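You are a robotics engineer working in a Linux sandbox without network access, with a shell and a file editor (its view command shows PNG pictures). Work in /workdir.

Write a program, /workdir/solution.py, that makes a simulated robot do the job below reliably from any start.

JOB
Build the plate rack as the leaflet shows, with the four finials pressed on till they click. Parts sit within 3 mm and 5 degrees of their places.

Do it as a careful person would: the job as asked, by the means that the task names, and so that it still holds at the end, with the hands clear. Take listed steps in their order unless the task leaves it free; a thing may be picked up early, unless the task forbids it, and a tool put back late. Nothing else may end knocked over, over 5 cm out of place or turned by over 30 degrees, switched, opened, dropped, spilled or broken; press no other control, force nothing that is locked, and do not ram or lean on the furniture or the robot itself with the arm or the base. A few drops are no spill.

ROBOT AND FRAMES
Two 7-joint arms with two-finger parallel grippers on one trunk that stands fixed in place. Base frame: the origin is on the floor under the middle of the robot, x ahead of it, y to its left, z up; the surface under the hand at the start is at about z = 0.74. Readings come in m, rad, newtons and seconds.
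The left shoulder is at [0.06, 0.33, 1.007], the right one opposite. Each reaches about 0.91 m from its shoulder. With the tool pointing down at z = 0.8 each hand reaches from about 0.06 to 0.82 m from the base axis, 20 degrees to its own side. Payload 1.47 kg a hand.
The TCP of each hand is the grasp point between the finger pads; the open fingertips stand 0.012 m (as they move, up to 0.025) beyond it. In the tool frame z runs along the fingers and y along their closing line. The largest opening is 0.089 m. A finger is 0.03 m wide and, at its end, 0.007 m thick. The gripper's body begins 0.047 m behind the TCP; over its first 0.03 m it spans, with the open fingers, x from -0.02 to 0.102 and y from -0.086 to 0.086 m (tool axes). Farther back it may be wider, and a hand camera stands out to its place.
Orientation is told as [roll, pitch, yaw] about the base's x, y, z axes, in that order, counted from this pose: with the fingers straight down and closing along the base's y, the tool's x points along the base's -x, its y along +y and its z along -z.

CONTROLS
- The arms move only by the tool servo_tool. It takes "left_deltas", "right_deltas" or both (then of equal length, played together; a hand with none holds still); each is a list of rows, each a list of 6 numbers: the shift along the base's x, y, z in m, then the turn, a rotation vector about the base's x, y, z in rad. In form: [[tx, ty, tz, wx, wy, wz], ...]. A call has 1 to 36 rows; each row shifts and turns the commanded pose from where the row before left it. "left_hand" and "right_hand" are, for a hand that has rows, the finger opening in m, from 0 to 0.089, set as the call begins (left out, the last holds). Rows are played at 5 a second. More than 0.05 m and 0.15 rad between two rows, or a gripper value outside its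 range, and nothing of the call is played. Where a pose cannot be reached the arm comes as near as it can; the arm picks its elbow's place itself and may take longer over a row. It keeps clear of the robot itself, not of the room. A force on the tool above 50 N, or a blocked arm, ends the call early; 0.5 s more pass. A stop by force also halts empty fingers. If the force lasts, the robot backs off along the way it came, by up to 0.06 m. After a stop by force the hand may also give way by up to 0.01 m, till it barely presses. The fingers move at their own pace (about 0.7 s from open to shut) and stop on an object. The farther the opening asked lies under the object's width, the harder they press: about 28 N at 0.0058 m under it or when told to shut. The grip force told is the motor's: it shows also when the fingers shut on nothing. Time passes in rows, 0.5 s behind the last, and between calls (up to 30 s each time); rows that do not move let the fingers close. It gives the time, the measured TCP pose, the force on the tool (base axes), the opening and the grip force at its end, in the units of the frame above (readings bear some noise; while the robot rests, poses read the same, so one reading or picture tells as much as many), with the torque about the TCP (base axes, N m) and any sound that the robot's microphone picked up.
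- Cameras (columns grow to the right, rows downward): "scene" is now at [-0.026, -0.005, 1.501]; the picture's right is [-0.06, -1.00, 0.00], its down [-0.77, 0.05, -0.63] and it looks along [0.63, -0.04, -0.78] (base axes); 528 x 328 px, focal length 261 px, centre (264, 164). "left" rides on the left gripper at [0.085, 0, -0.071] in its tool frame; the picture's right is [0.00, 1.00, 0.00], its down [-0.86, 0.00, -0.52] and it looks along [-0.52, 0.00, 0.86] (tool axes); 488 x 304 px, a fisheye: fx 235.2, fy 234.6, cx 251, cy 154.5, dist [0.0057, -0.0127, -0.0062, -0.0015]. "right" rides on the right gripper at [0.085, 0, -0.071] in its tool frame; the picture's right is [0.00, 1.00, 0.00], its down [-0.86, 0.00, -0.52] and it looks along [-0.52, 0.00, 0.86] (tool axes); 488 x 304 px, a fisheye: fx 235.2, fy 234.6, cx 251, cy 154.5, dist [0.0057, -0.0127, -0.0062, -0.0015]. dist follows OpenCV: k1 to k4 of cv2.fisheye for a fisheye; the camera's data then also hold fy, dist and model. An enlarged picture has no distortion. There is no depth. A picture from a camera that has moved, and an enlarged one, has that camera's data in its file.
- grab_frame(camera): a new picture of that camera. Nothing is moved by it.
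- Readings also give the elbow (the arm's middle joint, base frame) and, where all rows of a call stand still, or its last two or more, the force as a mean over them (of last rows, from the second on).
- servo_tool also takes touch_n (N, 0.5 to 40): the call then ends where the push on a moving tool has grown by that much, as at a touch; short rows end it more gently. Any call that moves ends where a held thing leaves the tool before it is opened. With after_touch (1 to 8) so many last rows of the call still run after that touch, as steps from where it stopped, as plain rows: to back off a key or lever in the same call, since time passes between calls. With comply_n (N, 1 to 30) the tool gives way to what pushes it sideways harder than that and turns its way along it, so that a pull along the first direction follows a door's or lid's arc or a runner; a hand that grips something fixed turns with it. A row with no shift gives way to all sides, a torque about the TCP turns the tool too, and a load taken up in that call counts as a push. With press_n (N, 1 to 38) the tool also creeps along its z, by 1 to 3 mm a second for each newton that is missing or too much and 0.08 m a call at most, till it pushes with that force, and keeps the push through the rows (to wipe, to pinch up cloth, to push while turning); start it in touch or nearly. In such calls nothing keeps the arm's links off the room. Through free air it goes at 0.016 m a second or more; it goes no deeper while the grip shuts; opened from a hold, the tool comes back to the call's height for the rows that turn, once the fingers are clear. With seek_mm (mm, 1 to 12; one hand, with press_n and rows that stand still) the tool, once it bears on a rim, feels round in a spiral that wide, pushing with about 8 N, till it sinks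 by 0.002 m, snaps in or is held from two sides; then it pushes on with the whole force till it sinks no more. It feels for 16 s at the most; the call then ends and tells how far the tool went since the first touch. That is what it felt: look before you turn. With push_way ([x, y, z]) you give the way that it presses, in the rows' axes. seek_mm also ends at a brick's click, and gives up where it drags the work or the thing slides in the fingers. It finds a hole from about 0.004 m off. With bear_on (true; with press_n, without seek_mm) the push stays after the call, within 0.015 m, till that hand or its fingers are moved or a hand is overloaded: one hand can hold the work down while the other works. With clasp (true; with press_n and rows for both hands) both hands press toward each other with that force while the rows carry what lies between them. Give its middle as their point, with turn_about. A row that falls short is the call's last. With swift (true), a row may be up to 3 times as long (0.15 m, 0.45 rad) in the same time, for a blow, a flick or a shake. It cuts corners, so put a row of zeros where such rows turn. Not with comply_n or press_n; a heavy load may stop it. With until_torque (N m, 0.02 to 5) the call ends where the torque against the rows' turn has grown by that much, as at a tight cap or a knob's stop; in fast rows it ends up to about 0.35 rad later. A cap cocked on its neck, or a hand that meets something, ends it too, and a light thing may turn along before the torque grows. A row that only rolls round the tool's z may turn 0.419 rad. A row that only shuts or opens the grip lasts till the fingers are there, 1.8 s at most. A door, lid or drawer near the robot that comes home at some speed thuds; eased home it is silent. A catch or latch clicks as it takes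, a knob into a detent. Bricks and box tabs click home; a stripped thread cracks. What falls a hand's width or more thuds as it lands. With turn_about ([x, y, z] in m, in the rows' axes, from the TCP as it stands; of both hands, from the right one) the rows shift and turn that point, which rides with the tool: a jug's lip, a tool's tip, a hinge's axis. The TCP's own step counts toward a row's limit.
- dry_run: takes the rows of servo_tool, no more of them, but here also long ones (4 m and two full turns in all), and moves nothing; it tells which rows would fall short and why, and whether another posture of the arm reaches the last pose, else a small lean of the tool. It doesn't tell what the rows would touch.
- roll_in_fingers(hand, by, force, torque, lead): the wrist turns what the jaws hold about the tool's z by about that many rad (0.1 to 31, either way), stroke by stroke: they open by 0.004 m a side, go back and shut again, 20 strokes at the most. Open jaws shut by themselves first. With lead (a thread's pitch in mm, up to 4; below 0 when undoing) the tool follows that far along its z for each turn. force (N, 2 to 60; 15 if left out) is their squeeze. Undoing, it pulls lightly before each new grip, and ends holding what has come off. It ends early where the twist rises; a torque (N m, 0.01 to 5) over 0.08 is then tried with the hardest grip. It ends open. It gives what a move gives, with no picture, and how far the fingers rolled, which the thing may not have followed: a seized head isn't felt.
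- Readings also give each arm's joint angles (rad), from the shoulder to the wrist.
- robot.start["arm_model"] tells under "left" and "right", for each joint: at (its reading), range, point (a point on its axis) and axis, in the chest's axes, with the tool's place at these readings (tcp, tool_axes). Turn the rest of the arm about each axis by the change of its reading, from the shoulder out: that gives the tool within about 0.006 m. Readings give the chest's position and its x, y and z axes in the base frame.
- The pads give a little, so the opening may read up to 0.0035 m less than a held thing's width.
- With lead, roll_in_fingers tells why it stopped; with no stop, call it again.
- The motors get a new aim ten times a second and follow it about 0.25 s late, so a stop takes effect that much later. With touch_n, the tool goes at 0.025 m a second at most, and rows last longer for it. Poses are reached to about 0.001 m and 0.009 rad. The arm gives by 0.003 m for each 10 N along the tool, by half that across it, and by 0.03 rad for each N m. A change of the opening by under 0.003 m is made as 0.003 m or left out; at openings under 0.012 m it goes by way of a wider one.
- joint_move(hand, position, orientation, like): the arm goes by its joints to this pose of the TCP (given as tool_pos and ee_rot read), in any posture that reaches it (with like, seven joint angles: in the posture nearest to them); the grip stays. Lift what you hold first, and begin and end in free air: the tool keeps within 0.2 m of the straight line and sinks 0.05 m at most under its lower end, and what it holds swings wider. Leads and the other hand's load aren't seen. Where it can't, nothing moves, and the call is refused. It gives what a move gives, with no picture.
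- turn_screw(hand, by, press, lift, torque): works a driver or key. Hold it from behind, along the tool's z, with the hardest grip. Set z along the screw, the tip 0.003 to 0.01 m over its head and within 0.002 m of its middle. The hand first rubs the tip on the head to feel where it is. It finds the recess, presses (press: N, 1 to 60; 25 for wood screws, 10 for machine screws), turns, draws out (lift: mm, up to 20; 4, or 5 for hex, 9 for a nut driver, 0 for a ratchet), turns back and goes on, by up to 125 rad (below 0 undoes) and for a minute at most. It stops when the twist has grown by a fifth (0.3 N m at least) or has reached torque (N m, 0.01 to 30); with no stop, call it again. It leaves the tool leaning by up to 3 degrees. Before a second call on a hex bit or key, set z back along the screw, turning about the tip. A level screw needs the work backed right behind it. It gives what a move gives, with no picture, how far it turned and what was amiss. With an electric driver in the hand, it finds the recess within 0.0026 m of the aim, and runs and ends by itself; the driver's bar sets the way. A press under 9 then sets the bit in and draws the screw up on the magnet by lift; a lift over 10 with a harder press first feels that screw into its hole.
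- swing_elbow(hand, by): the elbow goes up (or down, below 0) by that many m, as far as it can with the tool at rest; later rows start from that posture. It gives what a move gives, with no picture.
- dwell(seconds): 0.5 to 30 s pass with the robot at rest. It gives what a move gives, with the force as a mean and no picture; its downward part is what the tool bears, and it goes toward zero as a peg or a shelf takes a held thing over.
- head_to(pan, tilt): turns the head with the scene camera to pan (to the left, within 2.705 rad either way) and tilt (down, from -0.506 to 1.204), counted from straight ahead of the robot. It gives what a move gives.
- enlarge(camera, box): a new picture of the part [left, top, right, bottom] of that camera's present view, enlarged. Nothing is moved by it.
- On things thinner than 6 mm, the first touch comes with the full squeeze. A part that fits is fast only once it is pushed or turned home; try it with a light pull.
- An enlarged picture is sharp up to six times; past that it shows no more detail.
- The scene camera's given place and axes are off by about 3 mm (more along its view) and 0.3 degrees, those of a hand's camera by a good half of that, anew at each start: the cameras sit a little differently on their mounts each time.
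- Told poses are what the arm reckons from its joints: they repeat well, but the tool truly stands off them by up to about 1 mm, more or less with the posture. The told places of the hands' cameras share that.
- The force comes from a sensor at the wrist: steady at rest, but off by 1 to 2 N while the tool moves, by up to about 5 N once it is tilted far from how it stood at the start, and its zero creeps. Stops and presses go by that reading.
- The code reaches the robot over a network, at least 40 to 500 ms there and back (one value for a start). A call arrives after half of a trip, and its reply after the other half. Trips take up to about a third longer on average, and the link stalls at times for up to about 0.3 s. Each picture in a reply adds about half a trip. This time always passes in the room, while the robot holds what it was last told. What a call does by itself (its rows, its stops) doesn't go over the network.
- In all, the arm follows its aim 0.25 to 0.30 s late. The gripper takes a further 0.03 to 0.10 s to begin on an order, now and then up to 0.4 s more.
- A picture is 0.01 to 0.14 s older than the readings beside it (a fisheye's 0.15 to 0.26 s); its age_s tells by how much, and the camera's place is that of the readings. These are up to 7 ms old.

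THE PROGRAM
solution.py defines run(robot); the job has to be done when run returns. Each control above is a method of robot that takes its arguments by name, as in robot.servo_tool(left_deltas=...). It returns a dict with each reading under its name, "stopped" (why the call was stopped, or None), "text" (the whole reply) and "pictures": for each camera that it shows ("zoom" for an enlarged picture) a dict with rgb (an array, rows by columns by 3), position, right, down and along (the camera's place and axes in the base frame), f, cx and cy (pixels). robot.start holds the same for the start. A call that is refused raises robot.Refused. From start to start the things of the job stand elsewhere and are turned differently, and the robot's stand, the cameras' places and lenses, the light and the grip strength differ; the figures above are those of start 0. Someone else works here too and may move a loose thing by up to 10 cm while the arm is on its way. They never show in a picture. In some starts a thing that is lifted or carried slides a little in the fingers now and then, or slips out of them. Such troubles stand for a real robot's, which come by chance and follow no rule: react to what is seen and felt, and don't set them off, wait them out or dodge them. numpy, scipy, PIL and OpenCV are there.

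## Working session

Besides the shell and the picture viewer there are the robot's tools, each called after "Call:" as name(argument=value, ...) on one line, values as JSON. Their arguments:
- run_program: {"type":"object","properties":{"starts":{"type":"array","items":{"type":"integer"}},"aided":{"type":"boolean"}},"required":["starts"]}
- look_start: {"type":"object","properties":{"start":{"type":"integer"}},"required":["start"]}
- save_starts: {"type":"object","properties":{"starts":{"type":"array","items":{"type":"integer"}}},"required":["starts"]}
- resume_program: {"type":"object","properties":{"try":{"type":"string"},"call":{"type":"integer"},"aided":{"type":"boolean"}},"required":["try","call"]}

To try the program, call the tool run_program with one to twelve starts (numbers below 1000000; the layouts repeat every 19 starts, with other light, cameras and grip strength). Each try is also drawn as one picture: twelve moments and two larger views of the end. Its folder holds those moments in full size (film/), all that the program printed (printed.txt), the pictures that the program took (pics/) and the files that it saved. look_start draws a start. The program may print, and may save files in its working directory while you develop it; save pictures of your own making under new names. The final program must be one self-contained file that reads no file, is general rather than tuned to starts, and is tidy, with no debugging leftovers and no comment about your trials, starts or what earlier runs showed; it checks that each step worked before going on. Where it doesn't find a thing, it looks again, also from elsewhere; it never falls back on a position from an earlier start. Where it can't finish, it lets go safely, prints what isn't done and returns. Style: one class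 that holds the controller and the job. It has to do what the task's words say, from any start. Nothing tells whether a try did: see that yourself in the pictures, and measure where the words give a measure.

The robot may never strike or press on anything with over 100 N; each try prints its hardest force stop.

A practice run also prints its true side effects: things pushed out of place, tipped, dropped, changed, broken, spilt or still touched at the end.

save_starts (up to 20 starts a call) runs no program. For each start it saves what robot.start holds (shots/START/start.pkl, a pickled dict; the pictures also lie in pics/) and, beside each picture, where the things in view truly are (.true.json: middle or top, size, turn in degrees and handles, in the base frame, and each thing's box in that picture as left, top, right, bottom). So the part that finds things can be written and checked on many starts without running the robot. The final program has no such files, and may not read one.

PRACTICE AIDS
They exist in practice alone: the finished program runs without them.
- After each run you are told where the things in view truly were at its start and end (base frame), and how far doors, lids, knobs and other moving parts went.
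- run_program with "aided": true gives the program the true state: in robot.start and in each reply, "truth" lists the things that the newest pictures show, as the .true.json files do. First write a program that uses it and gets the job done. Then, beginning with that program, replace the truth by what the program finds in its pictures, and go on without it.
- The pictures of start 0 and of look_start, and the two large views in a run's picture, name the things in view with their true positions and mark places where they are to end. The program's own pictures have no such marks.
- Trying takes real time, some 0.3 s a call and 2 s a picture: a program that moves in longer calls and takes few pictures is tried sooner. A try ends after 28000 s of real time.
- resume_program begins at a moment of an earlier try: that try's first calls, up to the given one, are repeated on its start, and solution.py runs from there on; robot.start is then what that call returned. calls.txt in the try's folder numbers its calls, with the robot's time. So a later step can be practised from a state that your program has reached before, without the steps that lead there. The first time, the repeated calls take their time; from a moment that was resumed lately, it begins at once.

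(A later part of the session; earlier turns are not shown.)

Call:
run_program(starts=[7])

```text
start 7: the program ran to its end; ended at 191 s after 124 calls; force stops 0; side effects: none; picture: runs/010_start7/film.png
truly, at the start (base frame, m): plate rack base middle [0.6, 0.065, 0.751], turned 94.0 degrees; corner post middle [0.603, 0.469, 0.818], turned -90.0 degrees; corner post middle [0.603, 0.423, 0.818], turned -90.0 degrees; corner post middle [0.603, 0.377, 0.818], turned -90.0 degrees; corner post middle [0.603, 0.331, 0.818], turned -90.0 degrees; dowel middle [0.555, 0.469, 0.804], turned -90.0 degrees; dowel middle [0.555, 0.423, 0.804], turned -90.0 degrees; dowel middle [0.555, 0.377, 0.804], turned -90.0 degrees; dowel middle [0.555, 0.331, 0.804], turned -90.0 degrees; dowel middle [0.507, 0.469, 0.804], turned -90.0 degrees; dowel middle [0.507, 0.423, 0.804], turned -90.0 degrees; dowel middle [0.507, 0.377, 0.804], turned -90.0 degrees; dowel middle [0.507, 0.331, 0.804], turned -90.0 degrees; drilled top rail middle [0.615, -0.123, 0.76], turned 0.0 degrees; walnut cap strip middle [0.612, -0.242, 0.756], turned 2.0 degrees; drilled top rail middle [0.615, -0.181, 0.76], turned 0.0 degrees
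truly, at the end (base frame, m): plate rack base middle [0.58, 0.075, 0.751], turned 94.0 degrees; corner post middle [0.539, -0.053, 0.814], turned -143.0 degrees; corner post middle [0.692, 0.327, 0.759], turned -103.0 degrees; corner post middle [0.621, 0.203, 0.814], turned -108.0 degrees; corner post middle [0.639, -0.047, 0.814], turned -123.0 degrees; dowel middle [0.555, 0.469, 0.804], turned -90.0 degrees; dowel middle [0.555, 0.423, 0.804], turned -90.0 degrees; dowel middle [0.555, 0.377, 0.804], turned -90.0 degrees; dowel middle [0.555, 0.331, 0.804], turned -90.0 degrees; dowel middle [0.507, 0.469, 0.804], turned -90.0 degrees; dowel middle [0.507, 0.423, 0.804], turned -90.0 degrees; dowel middle [0.507, 0.377, 0.804], turned -90.0 degrees; dowel middle [0.507, 0.331, 0.804], turned -90.0 degrees; drilled top rail middle [0.615, -0.123, 0.76], turned 0.0 degrees; walnut cap strip middle [0.612, -0.242, 0.756], turned 2.0 degrees; drilled top rail middle [0.615, -0.181, 0.76], turned 0.0 degrees
Trouble: a post slipped out of the fingers.
Trouble: no post is to be seen.
Trouble: no post is to be seen.
Trouble: no post is to be seen.
Trouble: no post is to be seen.
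elf.add_part(kind))
    ~~~~~~~~~~~~^^^^^^^^^^^^^^^^^^^^^^^^^^^^^
  File "solution.py", line 1449, in persist
    return step()
  File "solution.py", line 1463, in <lambda>
    self.persist(lambda: self.add_part(kind))
                         ~~~~~~~~~~~~~^^^^^^
  File "solution.py", line 1497, in new
    try: r = old(self, *a, **k)
             ~~~^^^^^^^^^^^^^^^
  File "solution.py", line 1416, in add_part
    raise RuntimeError(f'no {kind} is to be seen')
RuntimeError: no post is to be seen

real 201 cpu 40
```

```bash
cd /workdir && cat > tr.sh <<'EOF'
#!/bin/bash
# tr.sh run [start-pattern] [nlines]
f=$(ls -d runs/$1*|tail -1)/trace.txt
grep -v "^ *fit  " $f | grep -v "^ *=plan" | sed -E 's/^ +/ /' | awk -v p="$2" 'p==""||$0~p{s=1} s' | cut -c1-${4:-170} | head -${3:-60}
EOF
chmod +x tr.sh; ./tr.sh 010 make_room 14; echo ...; grep -n -B12 -A3 "left the tool" runs/010_start7/trace.txt | sed -E 's/ +/ /g'| cut -c1-200 | head -60; ls runs/010_start7/pics | tail -5
```

```text
make_room  t=54
 choose_site  t=54
 =[0.5728 0.0796 0.7396 y94.1 l0.0]
 slide_base [-0.03   0.015  0.   ] t=54
 #35 l n19  [0.6048 0.0652 0.8343 h-26.2 t0.5] F[0.3 0.  0.1] o0.0889  
 #36 l n3  [0.6025 0.0643 0.8345 h-26.1 t0.3] F[0.4 0.1 0.1] o0.0889  
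 fit ov008 base q0.95 n278 d[ 0.1  2.  -0.   0.  -0.  -0. ]
 #38 l n19 T4.0 [0.6023 0.0645 0.7743 h-26.2 t0.3] F[0.3 0.2 0.3] o0.0889 STOP 17 (lefttouch 
 #39 l n3  [0.6024 0.0642 0.7741 h-26.2 t0.2] F[-4.8  2.8 10.6] o0.0892  
 #40 l n2  [0.6026 0.0638 0.7741 h-26.2 t0.2] F[-6.9  3.9 15.4] o0.0892  
 #41 l n1  [0.6030 0.0635 0.7740 h-26.1 t0.2] F[-8.3  4.6 18.6] o0.0892  
 #42 l n5  [0.5784 0.0759 0.7737 h-26.0 t1.1] F[ 3.6 -1.6 12.9] o0.0896  
 #43 l n4  [0.5721 0.0789 0.7748 h-26.2 t0.3] F[ 0.6 -0.3 -0.2] o0.0889  
 #44 l n4  [0.5725 0.0798 0.8354 h-26.1 t0.3] F[ 0.1  0.1 -0.1] o0.0889  
...
117-add_part post t=131
118- pick post@[0.6045 0.4227 0.7516 y-89.9 l0.0] [0.5399 -0.0540 0.7476 y94.1 l0.0] 0.0140 plan(left c=0.00 o=0.033 take=[0.0007 -0.0039 0.1364 h99.6 t20.1] h=-0.67) t=131
119- #73 l n8 [0.6007 0.4209 0.9374 h9.8 t20.2] F[ 0.1 -0.6 -0.3] o0.0325 
120- check_part left post@[0.6045 0.4227 0.7516 y-89.9 l0.0] t=133
121- fit ov014 post q0.91 n117 d[ 0.3 -0.4 -0. -5.7 -0.3 -0. ]
122- #75 l n2 [0.6013 0.4207 0.9273 h9.7 t19.7] F[ 0.4 -0.5 -0.1] o0.0325 
123- #76 l n11 T3.5 [0.6015 0.4208 0.8870 h9.7 t19.8] F[ 0.2 -0.5 -0.3] o0.0325 
124- #77 l n1 [0.6015 0.4209 0.8870 h9.7 t19.8] F[ 0.2 0. -0.1] o0.0123 
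125- #78 l n5 [0.6015 0.4206 0.9226 h9.7 t19.8] F[ 0.4 -0.2 -0.9] o0.0123 
126- =plan(left c=0.00 o=0.033 take=[0.0007 -0.0039 0.1364 h99.6 t20.1] h=-0.67)
127- insert (-0.1250,0.0500,0.0080) -0.6749 t=140
128- align (-0.1250,0.0500,0.0080) -0.6749 t=140
129: #79 l n19 [0.5831 0.2831 0.9999 h-3.9 t20.1] F[ 0.4 -0.5 -0.3] o0.0 STOP 6 (left hand): the held thing left the tool 
130-recover t=142
131- #80 l n7 [0.5832 0.2831 1.0501 h-4.0 t20.1] F[ 0.7 -0.5 -0.2] o0.0 
132- survey t=145
144_zoom.png
145_zoom.json
145_zoom.png
146_zoom.json
146_zoom.png
```

```bash
cd /workdir && wc -l src/*.py && cat src/a_head.py
```

```text
  360 src/a_head.py
  173 src/b_ctrl.py
  170 src/c_fit.py
  248 src/d_find.py
  206 src/e_plan.py
  311 src/f_job.py
   80 src/z_dev.py
 1548 total
"""Builds the plate rack: posts, rails, dowels, cap strips and finials, in the leaflet's order.

The head camera finds the parts. Their outlines are then fitted in close pictures, before each
grasp, in the hand and against the rack. Every step is felt, checked, and repeated if it failed.
Lengths are in metres. A pose is a 4x4 matrix in the robot's base frame; a part's own frame has
its origin in the middle of its underside, z up and x along its length.
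"""
import itertools
from types import SimpleNamespace

import cv2
import numpy as np
from scipy.spatial.transform import Rotation

TABLE = 0.74
UP = np.array([0.0, 0.0, 1.0])
SIDE = {'left': 1, 'right': -1}
SHOULDER = {hand: np.array([0.06, 0.33 * side, 1.007]) for hand, side in SIDE.items()}
TOOL_AT_REST = np.diag([-1.0, 1.0, -1.0])

# Boards: length, width, thickness, then their holes and the holes' chamfer.
BORE = 0.0067
PITCHES = (-0.125, -0.075, -0.025, 0.025, 0.075, 0.125)
ROWS = (-0.05, 0.05)
BOARDS = {
    'base': ((0.29, 0.144, 0.022), list(itertools.product(PITCHES, ROWS)), 0.002),
    'rail': ((0.29, 0.028, 0.016), [(x, 0.0) for x in PITCHES], 0.0015),
    'strip': ((0.29, 0.028, 0.008), [(-0.125, 0.0), (0.125, 0.0)], 0.0015),
    'holder': ((0.19, 0.15, 0.026), [], 0.0),
    'batten': ((0.226, 0.016, 0.012), [], 0.0),
    'leaflet': ((0.44, 0.01, 0.31), [], 0.0),
}
# Turned parts: radius and height along the profile, from the foot up.
TURNED = {kind: np.array(profile) / 1000 for kind, profile in {
    'dowel': [(4.85, 0), (6.35, 1.5), (6.35, 113.5), (4.85, 115)],
    'post': [(4.85, 0), (6.35, 1.5), (6.35, 14), (12, 14), (12, 33), (9.35, 38), (11.2, 56.5),
             (9.35, 75), (12, 80), (12, 99), (6.35, 99), (6.35, 130.5), (4.85, 132)],
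    'finial': [(11.2, 0), (11.2, 10), (12.3, 14.5), (11.5, 21), (7.4, 27), (0.5, 30)],
}.items()}
# The same as stacks of cylinders (radius, from, to), for clearance and for what hides what.
STACKS = {
    'dowel': [(0.00635, 0.0, 0.115)],
    'post': [(0.00635, 0.0, 0.132), (0.012, 0.014, 0.033), (0.01, 0.033, 0.08),
             (0.012, 0.08, 0.099)],
    'finial': [(0.011, 0.0, 0.022), (0.0075, 0.022, 0.027)],
}
WIDTH = {'post': 0.0127, 'dowel': 0.0127, 'finial': 0.0246, 'rail': 0.028, 'strip': 0.028}

# Where each part belongs, in the base's frame, in the leaflet's order.
SLOTS = {
    'post': [(x, y, 0.008) for x in (-0.125, 0.125) for y in ROWS],
    'rail': [(0.0, y, 0.107) for y in ROWS],
    'dowel': [(x, y, 0.008) for x in PITCHES[1:-1] for y in ROWS],
    'strip': [(0.0, y, 0.123) for y in ROWS],
    'finial': [(x, y, 0.131) for x in (-0.125, 0.125) for y in ROWS],
}
# How far above its place a part first meets the rack.
ENTRY = {'post': 0.014, 'rail': 0.033, 'dowel': 0.115, 'strip': 0.017, 'finial': 0.009}
# Where the pegs wait, in the holder's frame.
POCKETS = [(kind, (x, y, z)) for kind, y, z in
           (('dowel', -0.048, 0.006), ('dowel', 0.0, 0.006), ('post', 0.048, 0.012))
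           for x in (0.069, 0.023, -0.023, -0.069)]

# How far a camera may sit from its told place (shift, turn): as mounted, and once measured.
MOUNT_DOUBT = {'scene': np.array([3, 3, 6, 5, 5, 5]) / 1000,
               'left': np.array([2, 2, 3, 3, 3, 3]) / 1000,
               'right': np.array([2, 2, 3, 3, 3, 3]) / 1000}
MOUNT_PLAY = {camera: np.array([0.6, 0.6, 0.6, 1, 1, 1]) / 1000 for camera in MOUNT_DOUBT}
FIXED = 1e-5

# The map of the table: rows along x, columns along y.
CELL = 0.002
MAP_X, MAP_Y = np.arange(0.15, 1.1, CELL), np.arange(-0.8, 0.8, CELL)


def turn(vector):
    """Rotation matrix of a rotation vector."""
    return Rotation.from_rotvec(vector).as_matrix()


def pose(position=(0, 0, 0), rotation=None):
    matrix = np.eye(4)
    matrix[:3, 3] = position
    if rotation is not None:
        matrix[:3, :3] = rotation
    return matrix


def squared(frame):
    """The pose with rounding errors taken out of its axes."""
    return pose(frame[:3, 3], Rotation.from_matrix(frame[:3, :3]).as_matrix())


def upright(position, yaw=0.0):
    return pose(position, turn(yaw * UP))


def inverse(frame):
    return np.linalg.inv(frame)


def apply(frame, points):
    return np.asarray(points) @ frame[:3, :3].T + frame[:3, 3]


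def twist(step):
    """The pose given by six numbers: a shift and a rotation vector."""
    return pose(step[:3], turn(step[3:]))


def untwist(frame):
    return np.r_[frame[:3, 3], Rotation.from_matrix(frame[:3, :3]).as_rotvec()]


def yaw_of(frame):
    return np.arctan2(frame[1, 0], frame[0, 0])


def lean_of(frame):
    return np.arccos(np.clip(frame[2, 2], -1, 1))


def wrap(angle, period=2 * np.pi):
    return (angle + period / 2) % period - period / 2


def length(vectors):
    return np.linalg.norm(vectors, axis=-1)


def spread(start, stop, step):
    """Evenly spaced values about a step apart, half a step in from both ends."""
    count = max(1, round(abs(stop - start) / step))
    return start + (stop - start) * (np.arange(count) + 0.5) / count


def raised(frame, height):
    return pose(height * UP) @ frame


def thing_at(kind, frame, state='loose'):
    return SimpleNamespace(kind=kind, pose=frame, state=state)


def tool_axes(heading, tilt=0.0):
    """Fingers down and leaning by tilt toward the heading, on whose side the camera rides."""
    return turn(heading * UP) @ turn([0, -tilt, 0]) @ np.diag([1.0, -1.0, -1.0])


def heading_of(tool):
    return np.arctan2(tool[0, 1], -tool[1, 1])


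def between(start, goal, pace):
    """Tool poses from start to goal, turning the way that keeps the wrist within its range."""
    headings = heading_of(start), heading_of(goal)
    first, last = (turn(-h * UP) @ end[:3, :3] for h, end in zip(headings, (start, goal)))
    tilt = Rotation.from_matrix(last @ first.T).as_rotvec()
    swing, shift = headings[1] - headings[0], goal[:3, 3] - start[:3, 3]
    count = int(np.ceil(max(length(shift) / pace, (abs(swing) + length(tilt)) / 0.13, 1)))
    return [pose(start[:3, 3] + share * shift,
                 turn((headings[0] + share * swing) * UP) @ turn(share * tilt) @ first)
            for share in np.arange(1, count + 1) / count]


def fingertip(opening):
    """How far the fingertips stand beyond the grasp point."""
    return np.interp(opening, (0, 0.013, 0.028, 0.04, 0.06, 0.089),
                     (0.0243, 0.0252, 0.0252, 0.0243, 0.0212, 0.0122))


def hand_solids(tool, opening):
    """The two fingertips, the two fingers behind them, then the gripper's body and camera."""
    tip, gap = fingertip(opening), opening / 2
    spans = [((-0.015, 0.015), (s * gap, s * (gap + 0.007)), (tip - 0.027, tip)) for s in (1, -1)]
    spans += [((-0.016, 0.016), (s * gap, s * (gap + 0.02)), (-0.047, tip - 0.027)) for s in (1, -1)]
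    side = max(0.06, gap + 0.042)
    spans += [((-0.02, 0.02), (-side, side), (-0.077, -0.04)),
              ((0.02, 0.102), (-0.03, 0.03), (-0.1, -0.047)),
              ((-0.042, 0.045), (-0.06, 0.06), (-0.25, -0.077))]
    return [(tool @ pose(np.mean(span, 1)), np.ptp(span, axis=1) / 2, False) for span in spans]


def stretch(hand, tool):
    """How far the wrist is from the shoulder; the arm is straight at 0.649."""
    axis = tool[:3, 2]
    arm = tool[:3, 3] - 0.247 * axis - SHOULDER[hand]
    return np.hypot(arm @ axis, length(arm - (arm @ axis) * axis) - 0.076)


def bearing(hand, frame):
    away = frame[:3, 3] - SHOULDER[hand]
    return np.arctan2(away[1], away[0])


def reachable(hand, tool):
    return (0.2 < stretch(hand, tool) < 0.636 and abs(heading_of(tool) - bearing(hand, tool)) < 2.0
            and abs(heading_of(tool)) < 2.6 and tool[2, 2] < -0.1)


def grips(kind):
    """Ways to hold a part: the tool's pose in the part's frame, and how unhandy that is."""
    def hold(tilt, point, across=0.0):
        axes = tool_axes(0, tilt)
        return pose(point - axes @ (across, 0, fingertip(WIDTH[kind])), axes)

    if kind in BOARDS:
        levels = {'rail': ((0.003, 0),), 'strip': ((-0.002, 0), (0.001, 0.15))}[kind]
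        return [(hold(tilt, (along, 0, level + 0.012 * np.sin(tilt))),
                 cost + 1.5 * tilt + 3 * abs(along + 0.03) + 6 * max(abs(along) - 0.06, 0))
                for tilt in (0, 0.25, 0.45) for along in np.arange(-0.09, 0.081, 0.015)
                for level, cost in levels]
    if kind == 'finial':
        return [(hold(tilt, (0.007 * np.sin(tilt), 0, 0.0145 - 0.007 * np.cos(tilt)), -0.007 * tilt),
                 tilt) for tilt in (0, 0.2, 0.4, 0.6, 0.8)]
    level, across = {'post': (0.111, -0.005), 'dowel': (0.106, -0.007)}[kind]
    return [(hold(tilt, (0, 0, level), across), abs(tilt - 0.35)) for tilt in (0.35, 0.5, 0.65, 0.2)]


def skin(solid, step):
    """Points all over a solid's surface."""
    frame, half, is_round = solid
    axes = [np.linspace(-h, h, 2 + int(2 * h / step)) for h in half]
    if is_round:
        return apply(frame, [(half[0] * np.cos(a), half[0] * np.sin(a), z)
                             for a in np.arange(8) * np.pi / 4 for z in axes[2]])
    grid = np.stack(np.meshgrid(*axes), -1).reshape(-1, 3)
    return apply(frame, grid[(abs(grid) > half - 1e-9).any(1)])


def solids(kind, frame):
    """A part as boxes and cylinders: (pose of the middle, half sizes, is it round)."""
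    if kind in BOARDS:
        half = np.array(BOARDS[kind][0]) / 2
        return [(frame @ pose(half * UP), half, False)]
    return [(frame @ pose((low + high) / 2 * UP), np.array([r, r, (high - low) / 2]), True)
            for r, low, high in STACKS[kind]]


def corners(solid):
    frame, half, is_round = solid
    if is_round:
        ring = [(np.cos(a), np.sin(a)) for a in np.arange(8) * np.pi / 4]
    else:
        ring = [(1, 1), (1, -1), (-1, -1), (-1, 1)]
    return apply(frame, half * [(x, y, z) for x, y in ring for z in (-1, 1)])


def distance(points, solid):
    """Signed distance of points from a solid."""
    frame, half, is_round = solid
    local = (points - frame[:3, 3]) @ frame[:3, :3]
    over = abs(local) - half
    if is_round:
        over = np.stack([length(local[..., :2]) - half[0], over[..., 2]], -1)
    return length(np.maximum(over, 0)) + np.minimum(over.max(-1), 0)


def hidden(points, eye, solid, grow):
    """Which points the solid, grown by that much, hides from the eye."""
    frame, half, is_round = solid
    half = half + grow
    start = (points - frame[:3, 3]) @ frame[:3, :3]
    ray = (eye - points) @ frame[:3, :3] + 1e-12
    ends = np.stack([(-half - start) / ray, (half - start) / ray])
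    enter, leave = ends.min(0).max(1), ends.max(0).min(1)
    if is_round:
        square = (ray[:, :2] ** 2).sum(1)
        middle = -(start[:, :2] * ray[:, :2]).sum(1) / square
        chord = middle ** 2 - ((start[:, :2] ** 2).sum(1) - half[0] ** 2) / square
        chord = np.sign(chord) * np.sqrt(abs(chord))
        enter, leave = np.maximum(enter, middle - chord), np.minimum(leave, middle + chord)
    return (leave > enter) & (enter < 1) & (leave * length(ray) > 3 * max(grow, 0))


def turned_outline(profile, eye, step):
    """Points and tangents of the silhouette of a profile turned about z."""
    run = np.diff(np.r_[[(0, profile[0, 1])], profile, [(0, profile[-1, 1])]], axis=0)
    off_axis, bearing = length(eye[:2]), np.arctan2(eye[1], eye[0])
    points, tangents = [], []
    for k, (r, z) in enumerate(profile):
        angle = spread(0, 2 * np.pi, step / r)
        facing = [rise * (off_axis * np.cos(angle - bearing) - r) - out * (eye[2] - z) > 0
                  for out, rise in run[k:k + 2]]
        convex = run[k, 0] * run[k + 1, 1] > run[k, 1] * run[k + 1, 0]
        for a in angle[(facing[0] != facing[1]) & convex]:
            points.append((r * np.cos(a), r * np.sin(a), z))
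            tangents.append((-np.sin(a), np.cos(a), 0))
        out, rise = run[k + 1]
        if rise > step and abs(r + out / rise * (eye[2] - z)) < off_axis:
            limb = np.arccos((r + out / rise * (eye[2] - z)) / off_axis)
            for a in (bearing - limb, bearing + limb):
                radial = np.array([np.cos(a), np.sin(a), 0])
                for share in spread(0, 1, step / rise):
                    points.append((r + share * out) * radial + (z + share * rise) * UP)
                    tangents.append((out * radial + rise * UP) / np.hypot(out, rise))
    return points, tangents


def board_outline(kind, eye, step):
    """Points and tangents of a board's visible edges and of the rims of its holes."""
    size, holes, chamfer = BOARDS[kind]
    half = np.array(size) / 2
    from_middle = eye - half * UP
    points, tangents = [], []
    for axis, signs in itertools.product(range(3), itertools.product((-1, 1), repeat=2)):
        across = [k for k in range(3) if k != axis]
        if (from_middle[across] * signs > half[across]).any():
            for along in spread(-half[axis], half[axis], 2 * step):
                points.append(np.insert(half[across] * signs, axis, along) + half * UP)
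                tangents.append(np.eye(3)[axis])
    face = np.sign(from_middle[2])
    for hole, a in itertools.product(holes, spread(0, 2 * np.pi, min(step / BORE, 0.5))):
        radial = np.array([np.cos(a), np.sin(a), 0])
        sight = from_middle - (*hole, face * half[2])
        if sight @ radial < face * sight[2]:
            rim = BORE * radial + face * (half[2] - chamfer) * UP
        else:
            rim = (BORE + chamfer) * radial + face * half[2] * UP
        points.append(rim + (*hole, half[2]))
        tangents.append((-radial[1], radial[0], 0))
    return points, tangents


def outline(kind, frame, eye, step):
    """Where a part at that pose shows edges to the eye: points and tangents."""
    eye = apply(inverse(frame), eye)
    if kind in BOARDS:
        points, tangents = board_outline(kind, eye, step)
    else:
        points, tangents = turned_outline(TURNED[kind], eye, step)
    return (apply(frame, np.reshape(points, (-1, 3))),
            np.reshape(tangents, (-1, 3)) @ frame[:3, :3].T)


def project(view, points):
    """Pixels of points in an undistorted picture, and their depths."""
    local = (points - view.pose[:3, 3]) @ view.pose[:3, :3]
    depth = np.maximum(local[..., 2], 1e-3)
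    return view.f * local[..., :2] / depth[..., None] + view.centre, depth


def pixel_motion(view, points, frame):
    """How the points' pixels move with a small twist of a frame that carries them: N x 2 x 6."""
    local = (points - view.pose[:3, 3]) @ view.pose[:3, :3]
    axes = view.pose[:3, :3].T
    slope = axes[:2] - local[:, :2, None] / local[:, 2, None, None] * axes[2]
    slope = slope @ frame[:3, :3] * (view.f / local[:, 2, None, None])
    lever = apply(inverse(frame), points)
    return np.concatenate([slope, np.cross(lever[:, None], slope)], 2)


def sample(image, pixels):
    pixels = pixels.astype(np.float32)
    return cv2.remap(image, pixels[..., 0], pixels[..., 1], cv2.INTER_LINEAR,
                     borderMode=cv2.BORDER_REPLICATE)


def blur(image, sigma):
    return cv2.GaussianBlur(image, (0, 0), sigma)
```

```bash
cd /workdir && cat src/b_ctrl.py src/c_fit.py
```

```text
class RackBuilder:
    """Drives both arms and the cameras, keeps a model of the table, and does the job."""

    def __init__(self, robot):
        self.robot = robot
        self.now = dict(robot.start)
        self.lens = dict(robot.start['pictures'])
        self.aim = {hand: self.tool(hand) for hand in SIDE}
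        self.eye = {hand: inverse(self.tool(hand)) @ self.told_pose(self.lens[hand]) for hand in SIDE}
        self.mount = {camera: np.zeros(6) for camera in MOUNT_DOUBT}
        self.palette = {}
        self.random = np.random.default_rng(0)
        self.table = TABLE
        self.table_edge = 0.0
        self.bare = None
        self.skins = {}
        self.site = None
        self.things = []
        self.base = None
        self.held = None
        self.working = None

    # ------------------------------------------------------------------ moving

    def call(self, control, **arguments):
        reply = getattr(self.robot, control)(**arguments)
        self.now.update(reply)
        return reply

    def tool(self, hand):
        """The measured pose of a hand's grasp point."""
        axes = Rotation.from_euler('xyz', self.now[hand + '_ee_rot']).as_matrix() @ TOOL_AT_REST
        return pose(self.now[hand + '_tool_pos'], axes)

    def opening(self, hand):
        return self.now[hand + '_opening']

    def force(self, hand):
        return np.array(self.now[hand + '_ft_force'])

    def move(self, hand, *legs, grip=None, rest=0, **options):
        """Plays legs of (goal, step length). Returns why it stopped early, if it did."""
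        path = [self.aim[hand]]
        for goal, pace in legs:
            path += between(path[-1], goal, pace)
        path += [path[-1]] * rest
        if grip is not None:
            options[hand + '_hand'] = float(grip)
        for first in range(0, len(path) - 1, 36):
            poses = path[first:first + 37]
            rows = [[*(b[:3, 3] - a[:3, 3]), *untwist(pose((0, 0, 0), b[:3, :3] @ a[:3, :3].T))[3:]]
                    for a, b in zip(poses, poses[1:])]
            reply = self.call('servo_tool', **{hand + '_deltas': np.array(rows).tolist()}, **options)
            self.aim[hand] = poses[-1].copy()
            if reply['stopped']:
                self.stop_on(hand, poses)
            self.carry(hand)
            if reply['stopped']:
                return reply['stopped']
        return None

    def stop_on(self, hand, poses):
        """Takes the place where the tool was stopped on its way as the commanded pose."""
        tool = self.tool(hand)
        way = [step for a, b in zip(poses, poses[1:]) for step in between(a, b, 0.0003)]
        nearest = min(way, key=lambda step: length(untwist(inverse(tool) @ step) * (1, 1, 1, .1, .1, .1)))
        self.aim[hand] = nearest if length(nearest[:3, 3] - tool[:3, 3]) < 0.003 else tool

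    def carry(self, hand):
        """Keeps a held part with its hand in the model, and notices when it is gone."""
        if self.held is None or self.held.hand != hand:
            return
        self.held.pose = self.tool(hand) @ self.held.grip
        if self.opening(hand) < WIDTH[self.held.kind] - 0.006 or 'left the tool' in str(self.now['stopped']):
            part, self.held = self.held, None
            self.forget(part)
            raise RuntimeError(f'a {part.kind} slipped out of the fingers')

    def glide(self, hand, *goals, pace=0.04, grip=None):
        """Moves through free air, comes to rest, and checks that the tool got there."""
        for _ in range(3):
            stopped = self.move(hand, *[(goal, pace) for goal in goals], grip=grip, rest=2)
            if stopped and 'left the tool' not in stopped:
                raise RuntimeError(f'the {hand} arm was stopped: {stopped}')
            miss = untwist(inverse(goals[-1]) @ self.tool(hand))
            if length(miss[:3]) < 0.0016 and length(miss[3:]) < 0.015:
                return
            if not stopped:
                goals = goals[-1:]
            self.aim[hand] = self.tool(hand)
        raise RuntimeError(f'the {hand} hand did not reach its place')

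    def feel(self, hand, *legs, force=4.0):
        """Moves until the tool is pushed back with that force. Returns the way still to go."""
        self.move(hand, *legs, touch_n=force)
        return length(legs[-1][0][:3, 3] - self.tool(hand)[:3, 3])

    def set_grip(self, hand, opening):
        self.move(hand, grip=opening, rest=1)
        if opening > 0 and abs(self.opening(hand) - opening) > 0.003:
            self.move(hand, rest=3)

    def let_go(self, hand, opening):
        part, self.held = self.held, None
        part.state = 'loose'
        self.set_grip(hand, opening)

    @staticmethod
    def rest_pose(hand):
        return pose((0.25, 0.56 * SIDE[hand], 1.05), tool_axes(0.5 * SIDE[hand]))

    def unfold(self):
        """Brings both arms to the sides, elbows up and cameras outward, and looks at the table."""
        for hand in ('right', 'left'):
            rest = self.rest_pose(hand)
            angles = Rotation.from_matrix(rest[:3, :3] @ TOOL_AT_REST).as_euler('xyz')
            self.call('joint_move', hand=hand, position=rest[:3, 3].tolist(),
                      orientation=angles.tolist(), like=[-0.9, -0.6, 0.0, 2.35, 0.0, 1.4, -0.4])
            self.aim[hand] = self.tool(hand)
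        self.call('head_to', pan=0.0, tilt=0.87)
        self.call('dwell', seconds=0.5)

    def use(self, hand):
        """Gives the table to one hand (or to none): the other one goes to its side."""
        if self.working not in (None, hand):
            self.travel(self.working, self.rest_pose(self.working))
        self.working = hand

    # ------------------------------------------------------------------ taking pictures

    @staticmethod
    def told_pose(picture):
        axes = np.array([picture['right'], picture['down'], picture['along']], float).T
        return squared(pose(picture['position'], axes))

    def hand_screens(self, camera):
        """The parts of the robot that can stand in a camera's way."""
        screens = []
        for hand in SIDE:
            tool = self.tool(hand)
            own = hand_solids(tool, self.opening(hand))
            wrist, elbow = apply(tool, (0, 0, -0.23)), np.array(self.now[hand + '_elbow'])
            axes = Rotation.align_vectors([elbow - wrist], [UP])[0].as_matrix()
            forearm = (pose((wrist + elbow) / 2, axes),
                       np.array([0.08, 0.08, length(elbow - wrist) / 2 + 0.05]), True)
            knuckles = [(tool @ pose((0, s * (0.025 + self.opening(hand) / 2), -0.035)),
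                         np.array([0.02, 0.022, 0.025]), False) for s in (1, -1)]
            screens += knuckles + (own[:5] if camera == hand else own + [forearm])
        return screens

    def look(self, camera, points):
        """An enlarged picture that takes in these points."""
        lens = self.lens[camera]
        size = np.array(lens['rgb'].shape[1::-1])
        eye = self.tool(camera) @ self.eye[camera] if camera in SIDE else self.told_pose(lens)
        local = apply(inverse(eye), points)
        off_axis = length(local[:, :2]) + 1e-9
        if camera in SIDE:
            scale, shape = np.arctan2(off_axis, local[:, 2]) / off_axis, np.ones(2)
        else:
            scale, shape = 1 / local[:, 2], size / size[1]
        pixels = np.clip(lens['f'] * local[:, :2] * scale[:, None] + (lens['cx'], lens['cy']), 0, size)
        half = shape * np.clip((np.ptp(pixels, axis=0) / shape).max() / 2 + 5, 32, size[1] / 2)
        middle = np.clip((pixels.min(0) + pixels.max(0)) / 2, half, size - half)
        box = np.round(np.r_[middle - half, middle + half]).astype(int).tolist()
        return self.view_of(camera, self.robot.enlarge(camera=camera, box=box)['pictures']['zoom'])

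    def look_at(self, camera, things, margin=0.01):
        points = np.concatenate([corners((frame, half + margin, is_round)) for thing in things
                                 for frame, half, is_round in solids(thing.kind, thing.pose)])
        return self.look(camera, points)

    # ------------------------------------------------------------------ fitting outlines

    def view_of(self, camera, picture):
        """An enlarged picture with its camera's corrected pose, and the hands as they stood."""
        told = self.told_pose(picture)
        return SimpleNamespace(
            camera=camera, told=told, pose=told @ twist(self.mount[camera]), f=picture['f'],
            centre=np.array([picture['cx'], picture['cy']]) - 0.5, maps={},
            rgb=blur(np.asarray(picture['rgb'], np.float32), 0.7), screens=self.hand_screens(camera))

    def edge_points(self, view, things):
        """The things' outline points that the view shows, with their normals in the picture."""
        eye = view.pose[:3, 3]
        points, tangents, owners = [], [], []
        for k, thing in enumerate(things):
            step = np.clip(5 * length(thing.pose[:3, 3] - eye) / view.f, 0.0012, 0.004)
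            where, along = outline(thing.kind, thing.pose, eye, step)
            points.append(where)
            tangents.append(along)
            owners.append(np.full(len(where), k))
        points, tangents, owners = map(np.concatenate, (points, tangents, owners))
        pixels, depth = project(view, points)
        along = project(view, points + 1e-4 * tangents)[0] - pixels
        keep = ((pixels > 6) & (pixels < np.array(view.rgb.shape[1::-1]) - 7)).all(1)
        keep &= (depth > 0.03) & (length(along) * depth / view.f > 2e-5)
        for solid in view.screens:
            keep[keep] = ~hidden(points[keep], eye, solid, 0.0005)
        for other in self.things:
            own = np.array([other is thing for thing in things])[owners]
            for solid in solids(other.kind, other.pose):
                for among, grow in ((keep & ~own, 0.0004), (keep & own, -0.0007)):
                    if among.any() and (grow > 0 or solid[2]):
                        keep[among] = ~hidden(points[among], eye, solid, grow)
        along = along[keep] / length(along[keep])[:, None]
        return SimpleNamespace(points=points[keep], pixels=pixels[keep],
                               normals=along[:, ::-1] * (1, -1),
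                               unit=np.maximum(0.8, 0.00025 * view.f / depth[keep]))

    @staticmethod
    def edge_maps(view, reach):
        """For twelve directions, how much of an edge lies within that many pixels."""
        if 0 not in view.maps:
            level = blur(view.rgb.mean(2), 4)[..., None] + 25
            gx = cv2.Sobel(view.rgb, -1, 1, 0) / (8 * level)
            gy = cv2.Sobel(view.rgb, -1, 0, 1) / (8 * level)
            xx, xy, yy = (blur((a * b).mean(2), 1.2) for a, b in ((gx, gx), (gx, gy), (gy, gy)))
            across = [np.sqrt(abs(xx * c * c + 2 * xy * c * s + yy * s * s))
                      for c, s in ((np.cos(a), np.sin(a)) for a in np.arange(12) * np.pi / 12)]
            excess = [np.maximum(across[k] - 1.5 * across[k - 6], 0) for k in range(12)]
            view.maps[0] = np.array([e / (e + 0.012) for e in excess], np.float32)
        if reach not in view.maps:
            disc = cv2.getStructuringElement(cv2.MORPH_ELLIPSE, (reach | 1, reach | 1))
            view.maps[reach] = np.array([blur(cv2.dilate(m, disc), reach / 2)
                                         for m in view.maps[0]])
        return view.maps[reach]

    def search(self, views, group):
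        """Moves a group to the pose within its doubt that puts its outline on the most edges."""
        sigma = np.r_[group.sigma, np.zeros(2 * len(views))]
        seen = []
        for k, view in enumerate(views):
            edge = self.edge_points(view, group.things)
            if len(edge.points) >= 8:
                few = slice(None, None, 1 + len(edge.points) // 250)
                motion = np.zeros((len(edge.points[few]), 2, len(sigma)))
                motion[..., :6] = pixel_motion(view, edge.points[few], group.frame)
                motion[..., 6 + 2 * k:8 + 2 * k] = np.eye(2)
                sigma[6 + 2 * k:8 + 2 * k] = (len(views) > 1) * 2 * np.median(edge.unit)
                angle = np.arctan2(edge.normals[few, 1], edge.normals[few, 0])
                seen.append((view, edge.pixels[few], motion,
                             np.round(angle * 12 / np.pi).astype(int) % 12))
        if not seen:
            return
        best, width = np.zeros((1, len(sigma))), 1.0
        for count in (3000, 1200, 1000, 800, 600, 600):
            tries = best[self.random.integers(len(best), size=count)]
            tries = np.r_[best, tries + width * self.random.normal(size=tries.shape)]
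            score = -0.004 * (tries ** 2).sum(1)
            for view, pixels, motion, direction in seen:
                scatter = 0.3 * width * np.sqrt(((motion * sigma) ** 2).sum((1, 2)).mean())
                maps = self.edge_maps(view, int(2 ** np.clip(np.round(np.log2(scatter)), 0, 4)))
                x, y = np.moveaxis(pixels[..., None] + motion @ (tries * sigma).T + 0.5, 1, 0)
                x = np.clip(x, 0, maps.shape[2] - 1).astype(int)
                y = np.clip(y, 0, maps.shape[1] - 1).astype(int)
                score += maps[direction[:, None], y, x].mean(0) / len(seen)
            best, width = tries[np.argsort(-score)[:30]], width * 0.45
        self.shift_group(group, best[0, :6] * group.sigma)

    def match(self, view, group, window):
        """Pairs the group's outline points with the nearest clear edges of the picture."""
        edge = self.edge_points(view, group.things)
        if len(edge.points) < 8:
            return None
        steps = np.arange(-2 * window - 2, 2 * window + 3) / 2
        across = edge.normals * edge.unit[:, None]
        line = edge.pixels[:, None] + steps[:, None] * across[:, None]
        colour = np.mean([sample(view.rgb, line + side * edge.normals[:, None, ::-1] * (1, -1))
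                          for side in (-1.5, 0, 1.5)], 0)
        change = length(colour[:, 2:] - colour[:, :-2]) / (colour.mean((1, 2))[:, None] + 25)
        before, at, after = change[:, :-2], change[:, 1:-1], change[:, 2:]
        merit = at / (at + 0.15) * ((at >= before) & (at > after))
        pick = (np.arange(len(at)), (merit / (1 + (steps[2:-2] / window) ** 2)).argmax(1))
        bend = np.minimum(before[pick] - 2 * at[pick] + after[pick], -1e-6)
        offset = steps[2:-2][pick[1]] + np.clip((before[pick] - after[pick]) / bend / 4, -0.3, 0.3)
        return SimpleNamespace(
            view=view, group=group, local=apply(inverse(group.frame), edge.points),
            target=edge.pixels + offset[:, None] * across, normals=edge.normals / edge.unit[:, None],
            trust=np.clip(merit[pick] * 5 - 0.4, 0, 1), miss=offset)

    @staticmethod
    def group(things, sigma, frame=None):
        """Things that move as one, with the doubt about each of the six motions of a frame."""
        frame = things[0].pose.copy() if frame is None else frame
        return SimpleNamespace(things=things, frame=frame, start=frame, sigma=np.array(sigma),
                               quality=0.0, count=0)

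    @staticmethod
    def shift_group(group, step):
        moved = group.frame @ twist(step)
        for thing in group.things:
            thing.pose = squared(moved @ inverse(group.frame) @ thing.pose)
        group.frame = moved

    def adjust(self, matches, groups, mounts, doubt, tolerance):
        """One robust least-squares step for the groups' poses and the cameras' mounts."""
        cameras = list(mounts)
        sigma = np.concatenate([g.sigma for g in groups] + [doubt[c] for c in cameras])
        off = np.concatenate([untwist(inverse(g.start) @ g.frame) for g in groups]
                             + [mounts[c] - self.mount[c] for c in cameras])
        normal, pull = np.diag(sigma ** -2.0), -off / sigma ** 2
        for m in matches:
            points = apply(m.group.frame, m.local)
            m.miss = ((m.target - project(m.view, points)[0]) * m.normals).sum(1)
            slope = np.zeros((len(points), len(sigma) // 6, 6))
            own = [g is m.group for g in groups].index(True)
            for column, frame, sign in ((own, m.group.frame, 1),
                                        (len(groups) + cameras.index(m.view.camera), m.view.pose, -1)):
                slope[:, column] = sign * np.einsum('ni,nij->nj', m.normals,
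                                                    pixel_motion(m.view, points, frame))
            slope = slope.reshape(len(points), -1)
            weight = m.trust / (1 + (m.miss / tolerance) ** 2) ** 2 * min(1, 100 / len(points))
            normal += slope.T @ (weight[:, None] * slope)
            pull += slope.T @ (weight * m.miss)
        steps = np.linalg.solve(normal, pull).reshape(-1, 6)
        for group, step in zip(groups, steps):
            self.shift_group(group, step)
        for camera, step in zip(cameras, steps[len(groups):]):
            mounts[camera] = mounts[camera] + step
        for m in matches:
            m.view.pose = m.view.told @ twist(mounts[m.view.camera])

    def fit(self, views, groups, search=True):
        """Fits groups of things to the views; each group's quality is the share of it found."""
        mounts = {view.camera: self.mount[view.camera] for view in views}
        for view in views:
            view.pose = view.told @ twist(mounts[view.camera])
        for group in groups if search else ():
            self.search(views, group)
        matches = []
        for window in (6, 4, 3, 2):
            matches = [self.match(view, group, window) for view in views for group in groups]
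            matches = [m for m in matches if m]
            for tolerance in (window, window / 2, window / 2):
                self.adjust(matches, groups, mounts, MOUNT_PLAY, tolerance)
        for group in groups:
            found = [m.trust * (abs(m.miss) < 1.2) for m in matches if m.group is group]
            group.count = sum(map(len, found))
            group.quality = sum(map(sum, found)) / max(group.count, 20)
        return matches
```

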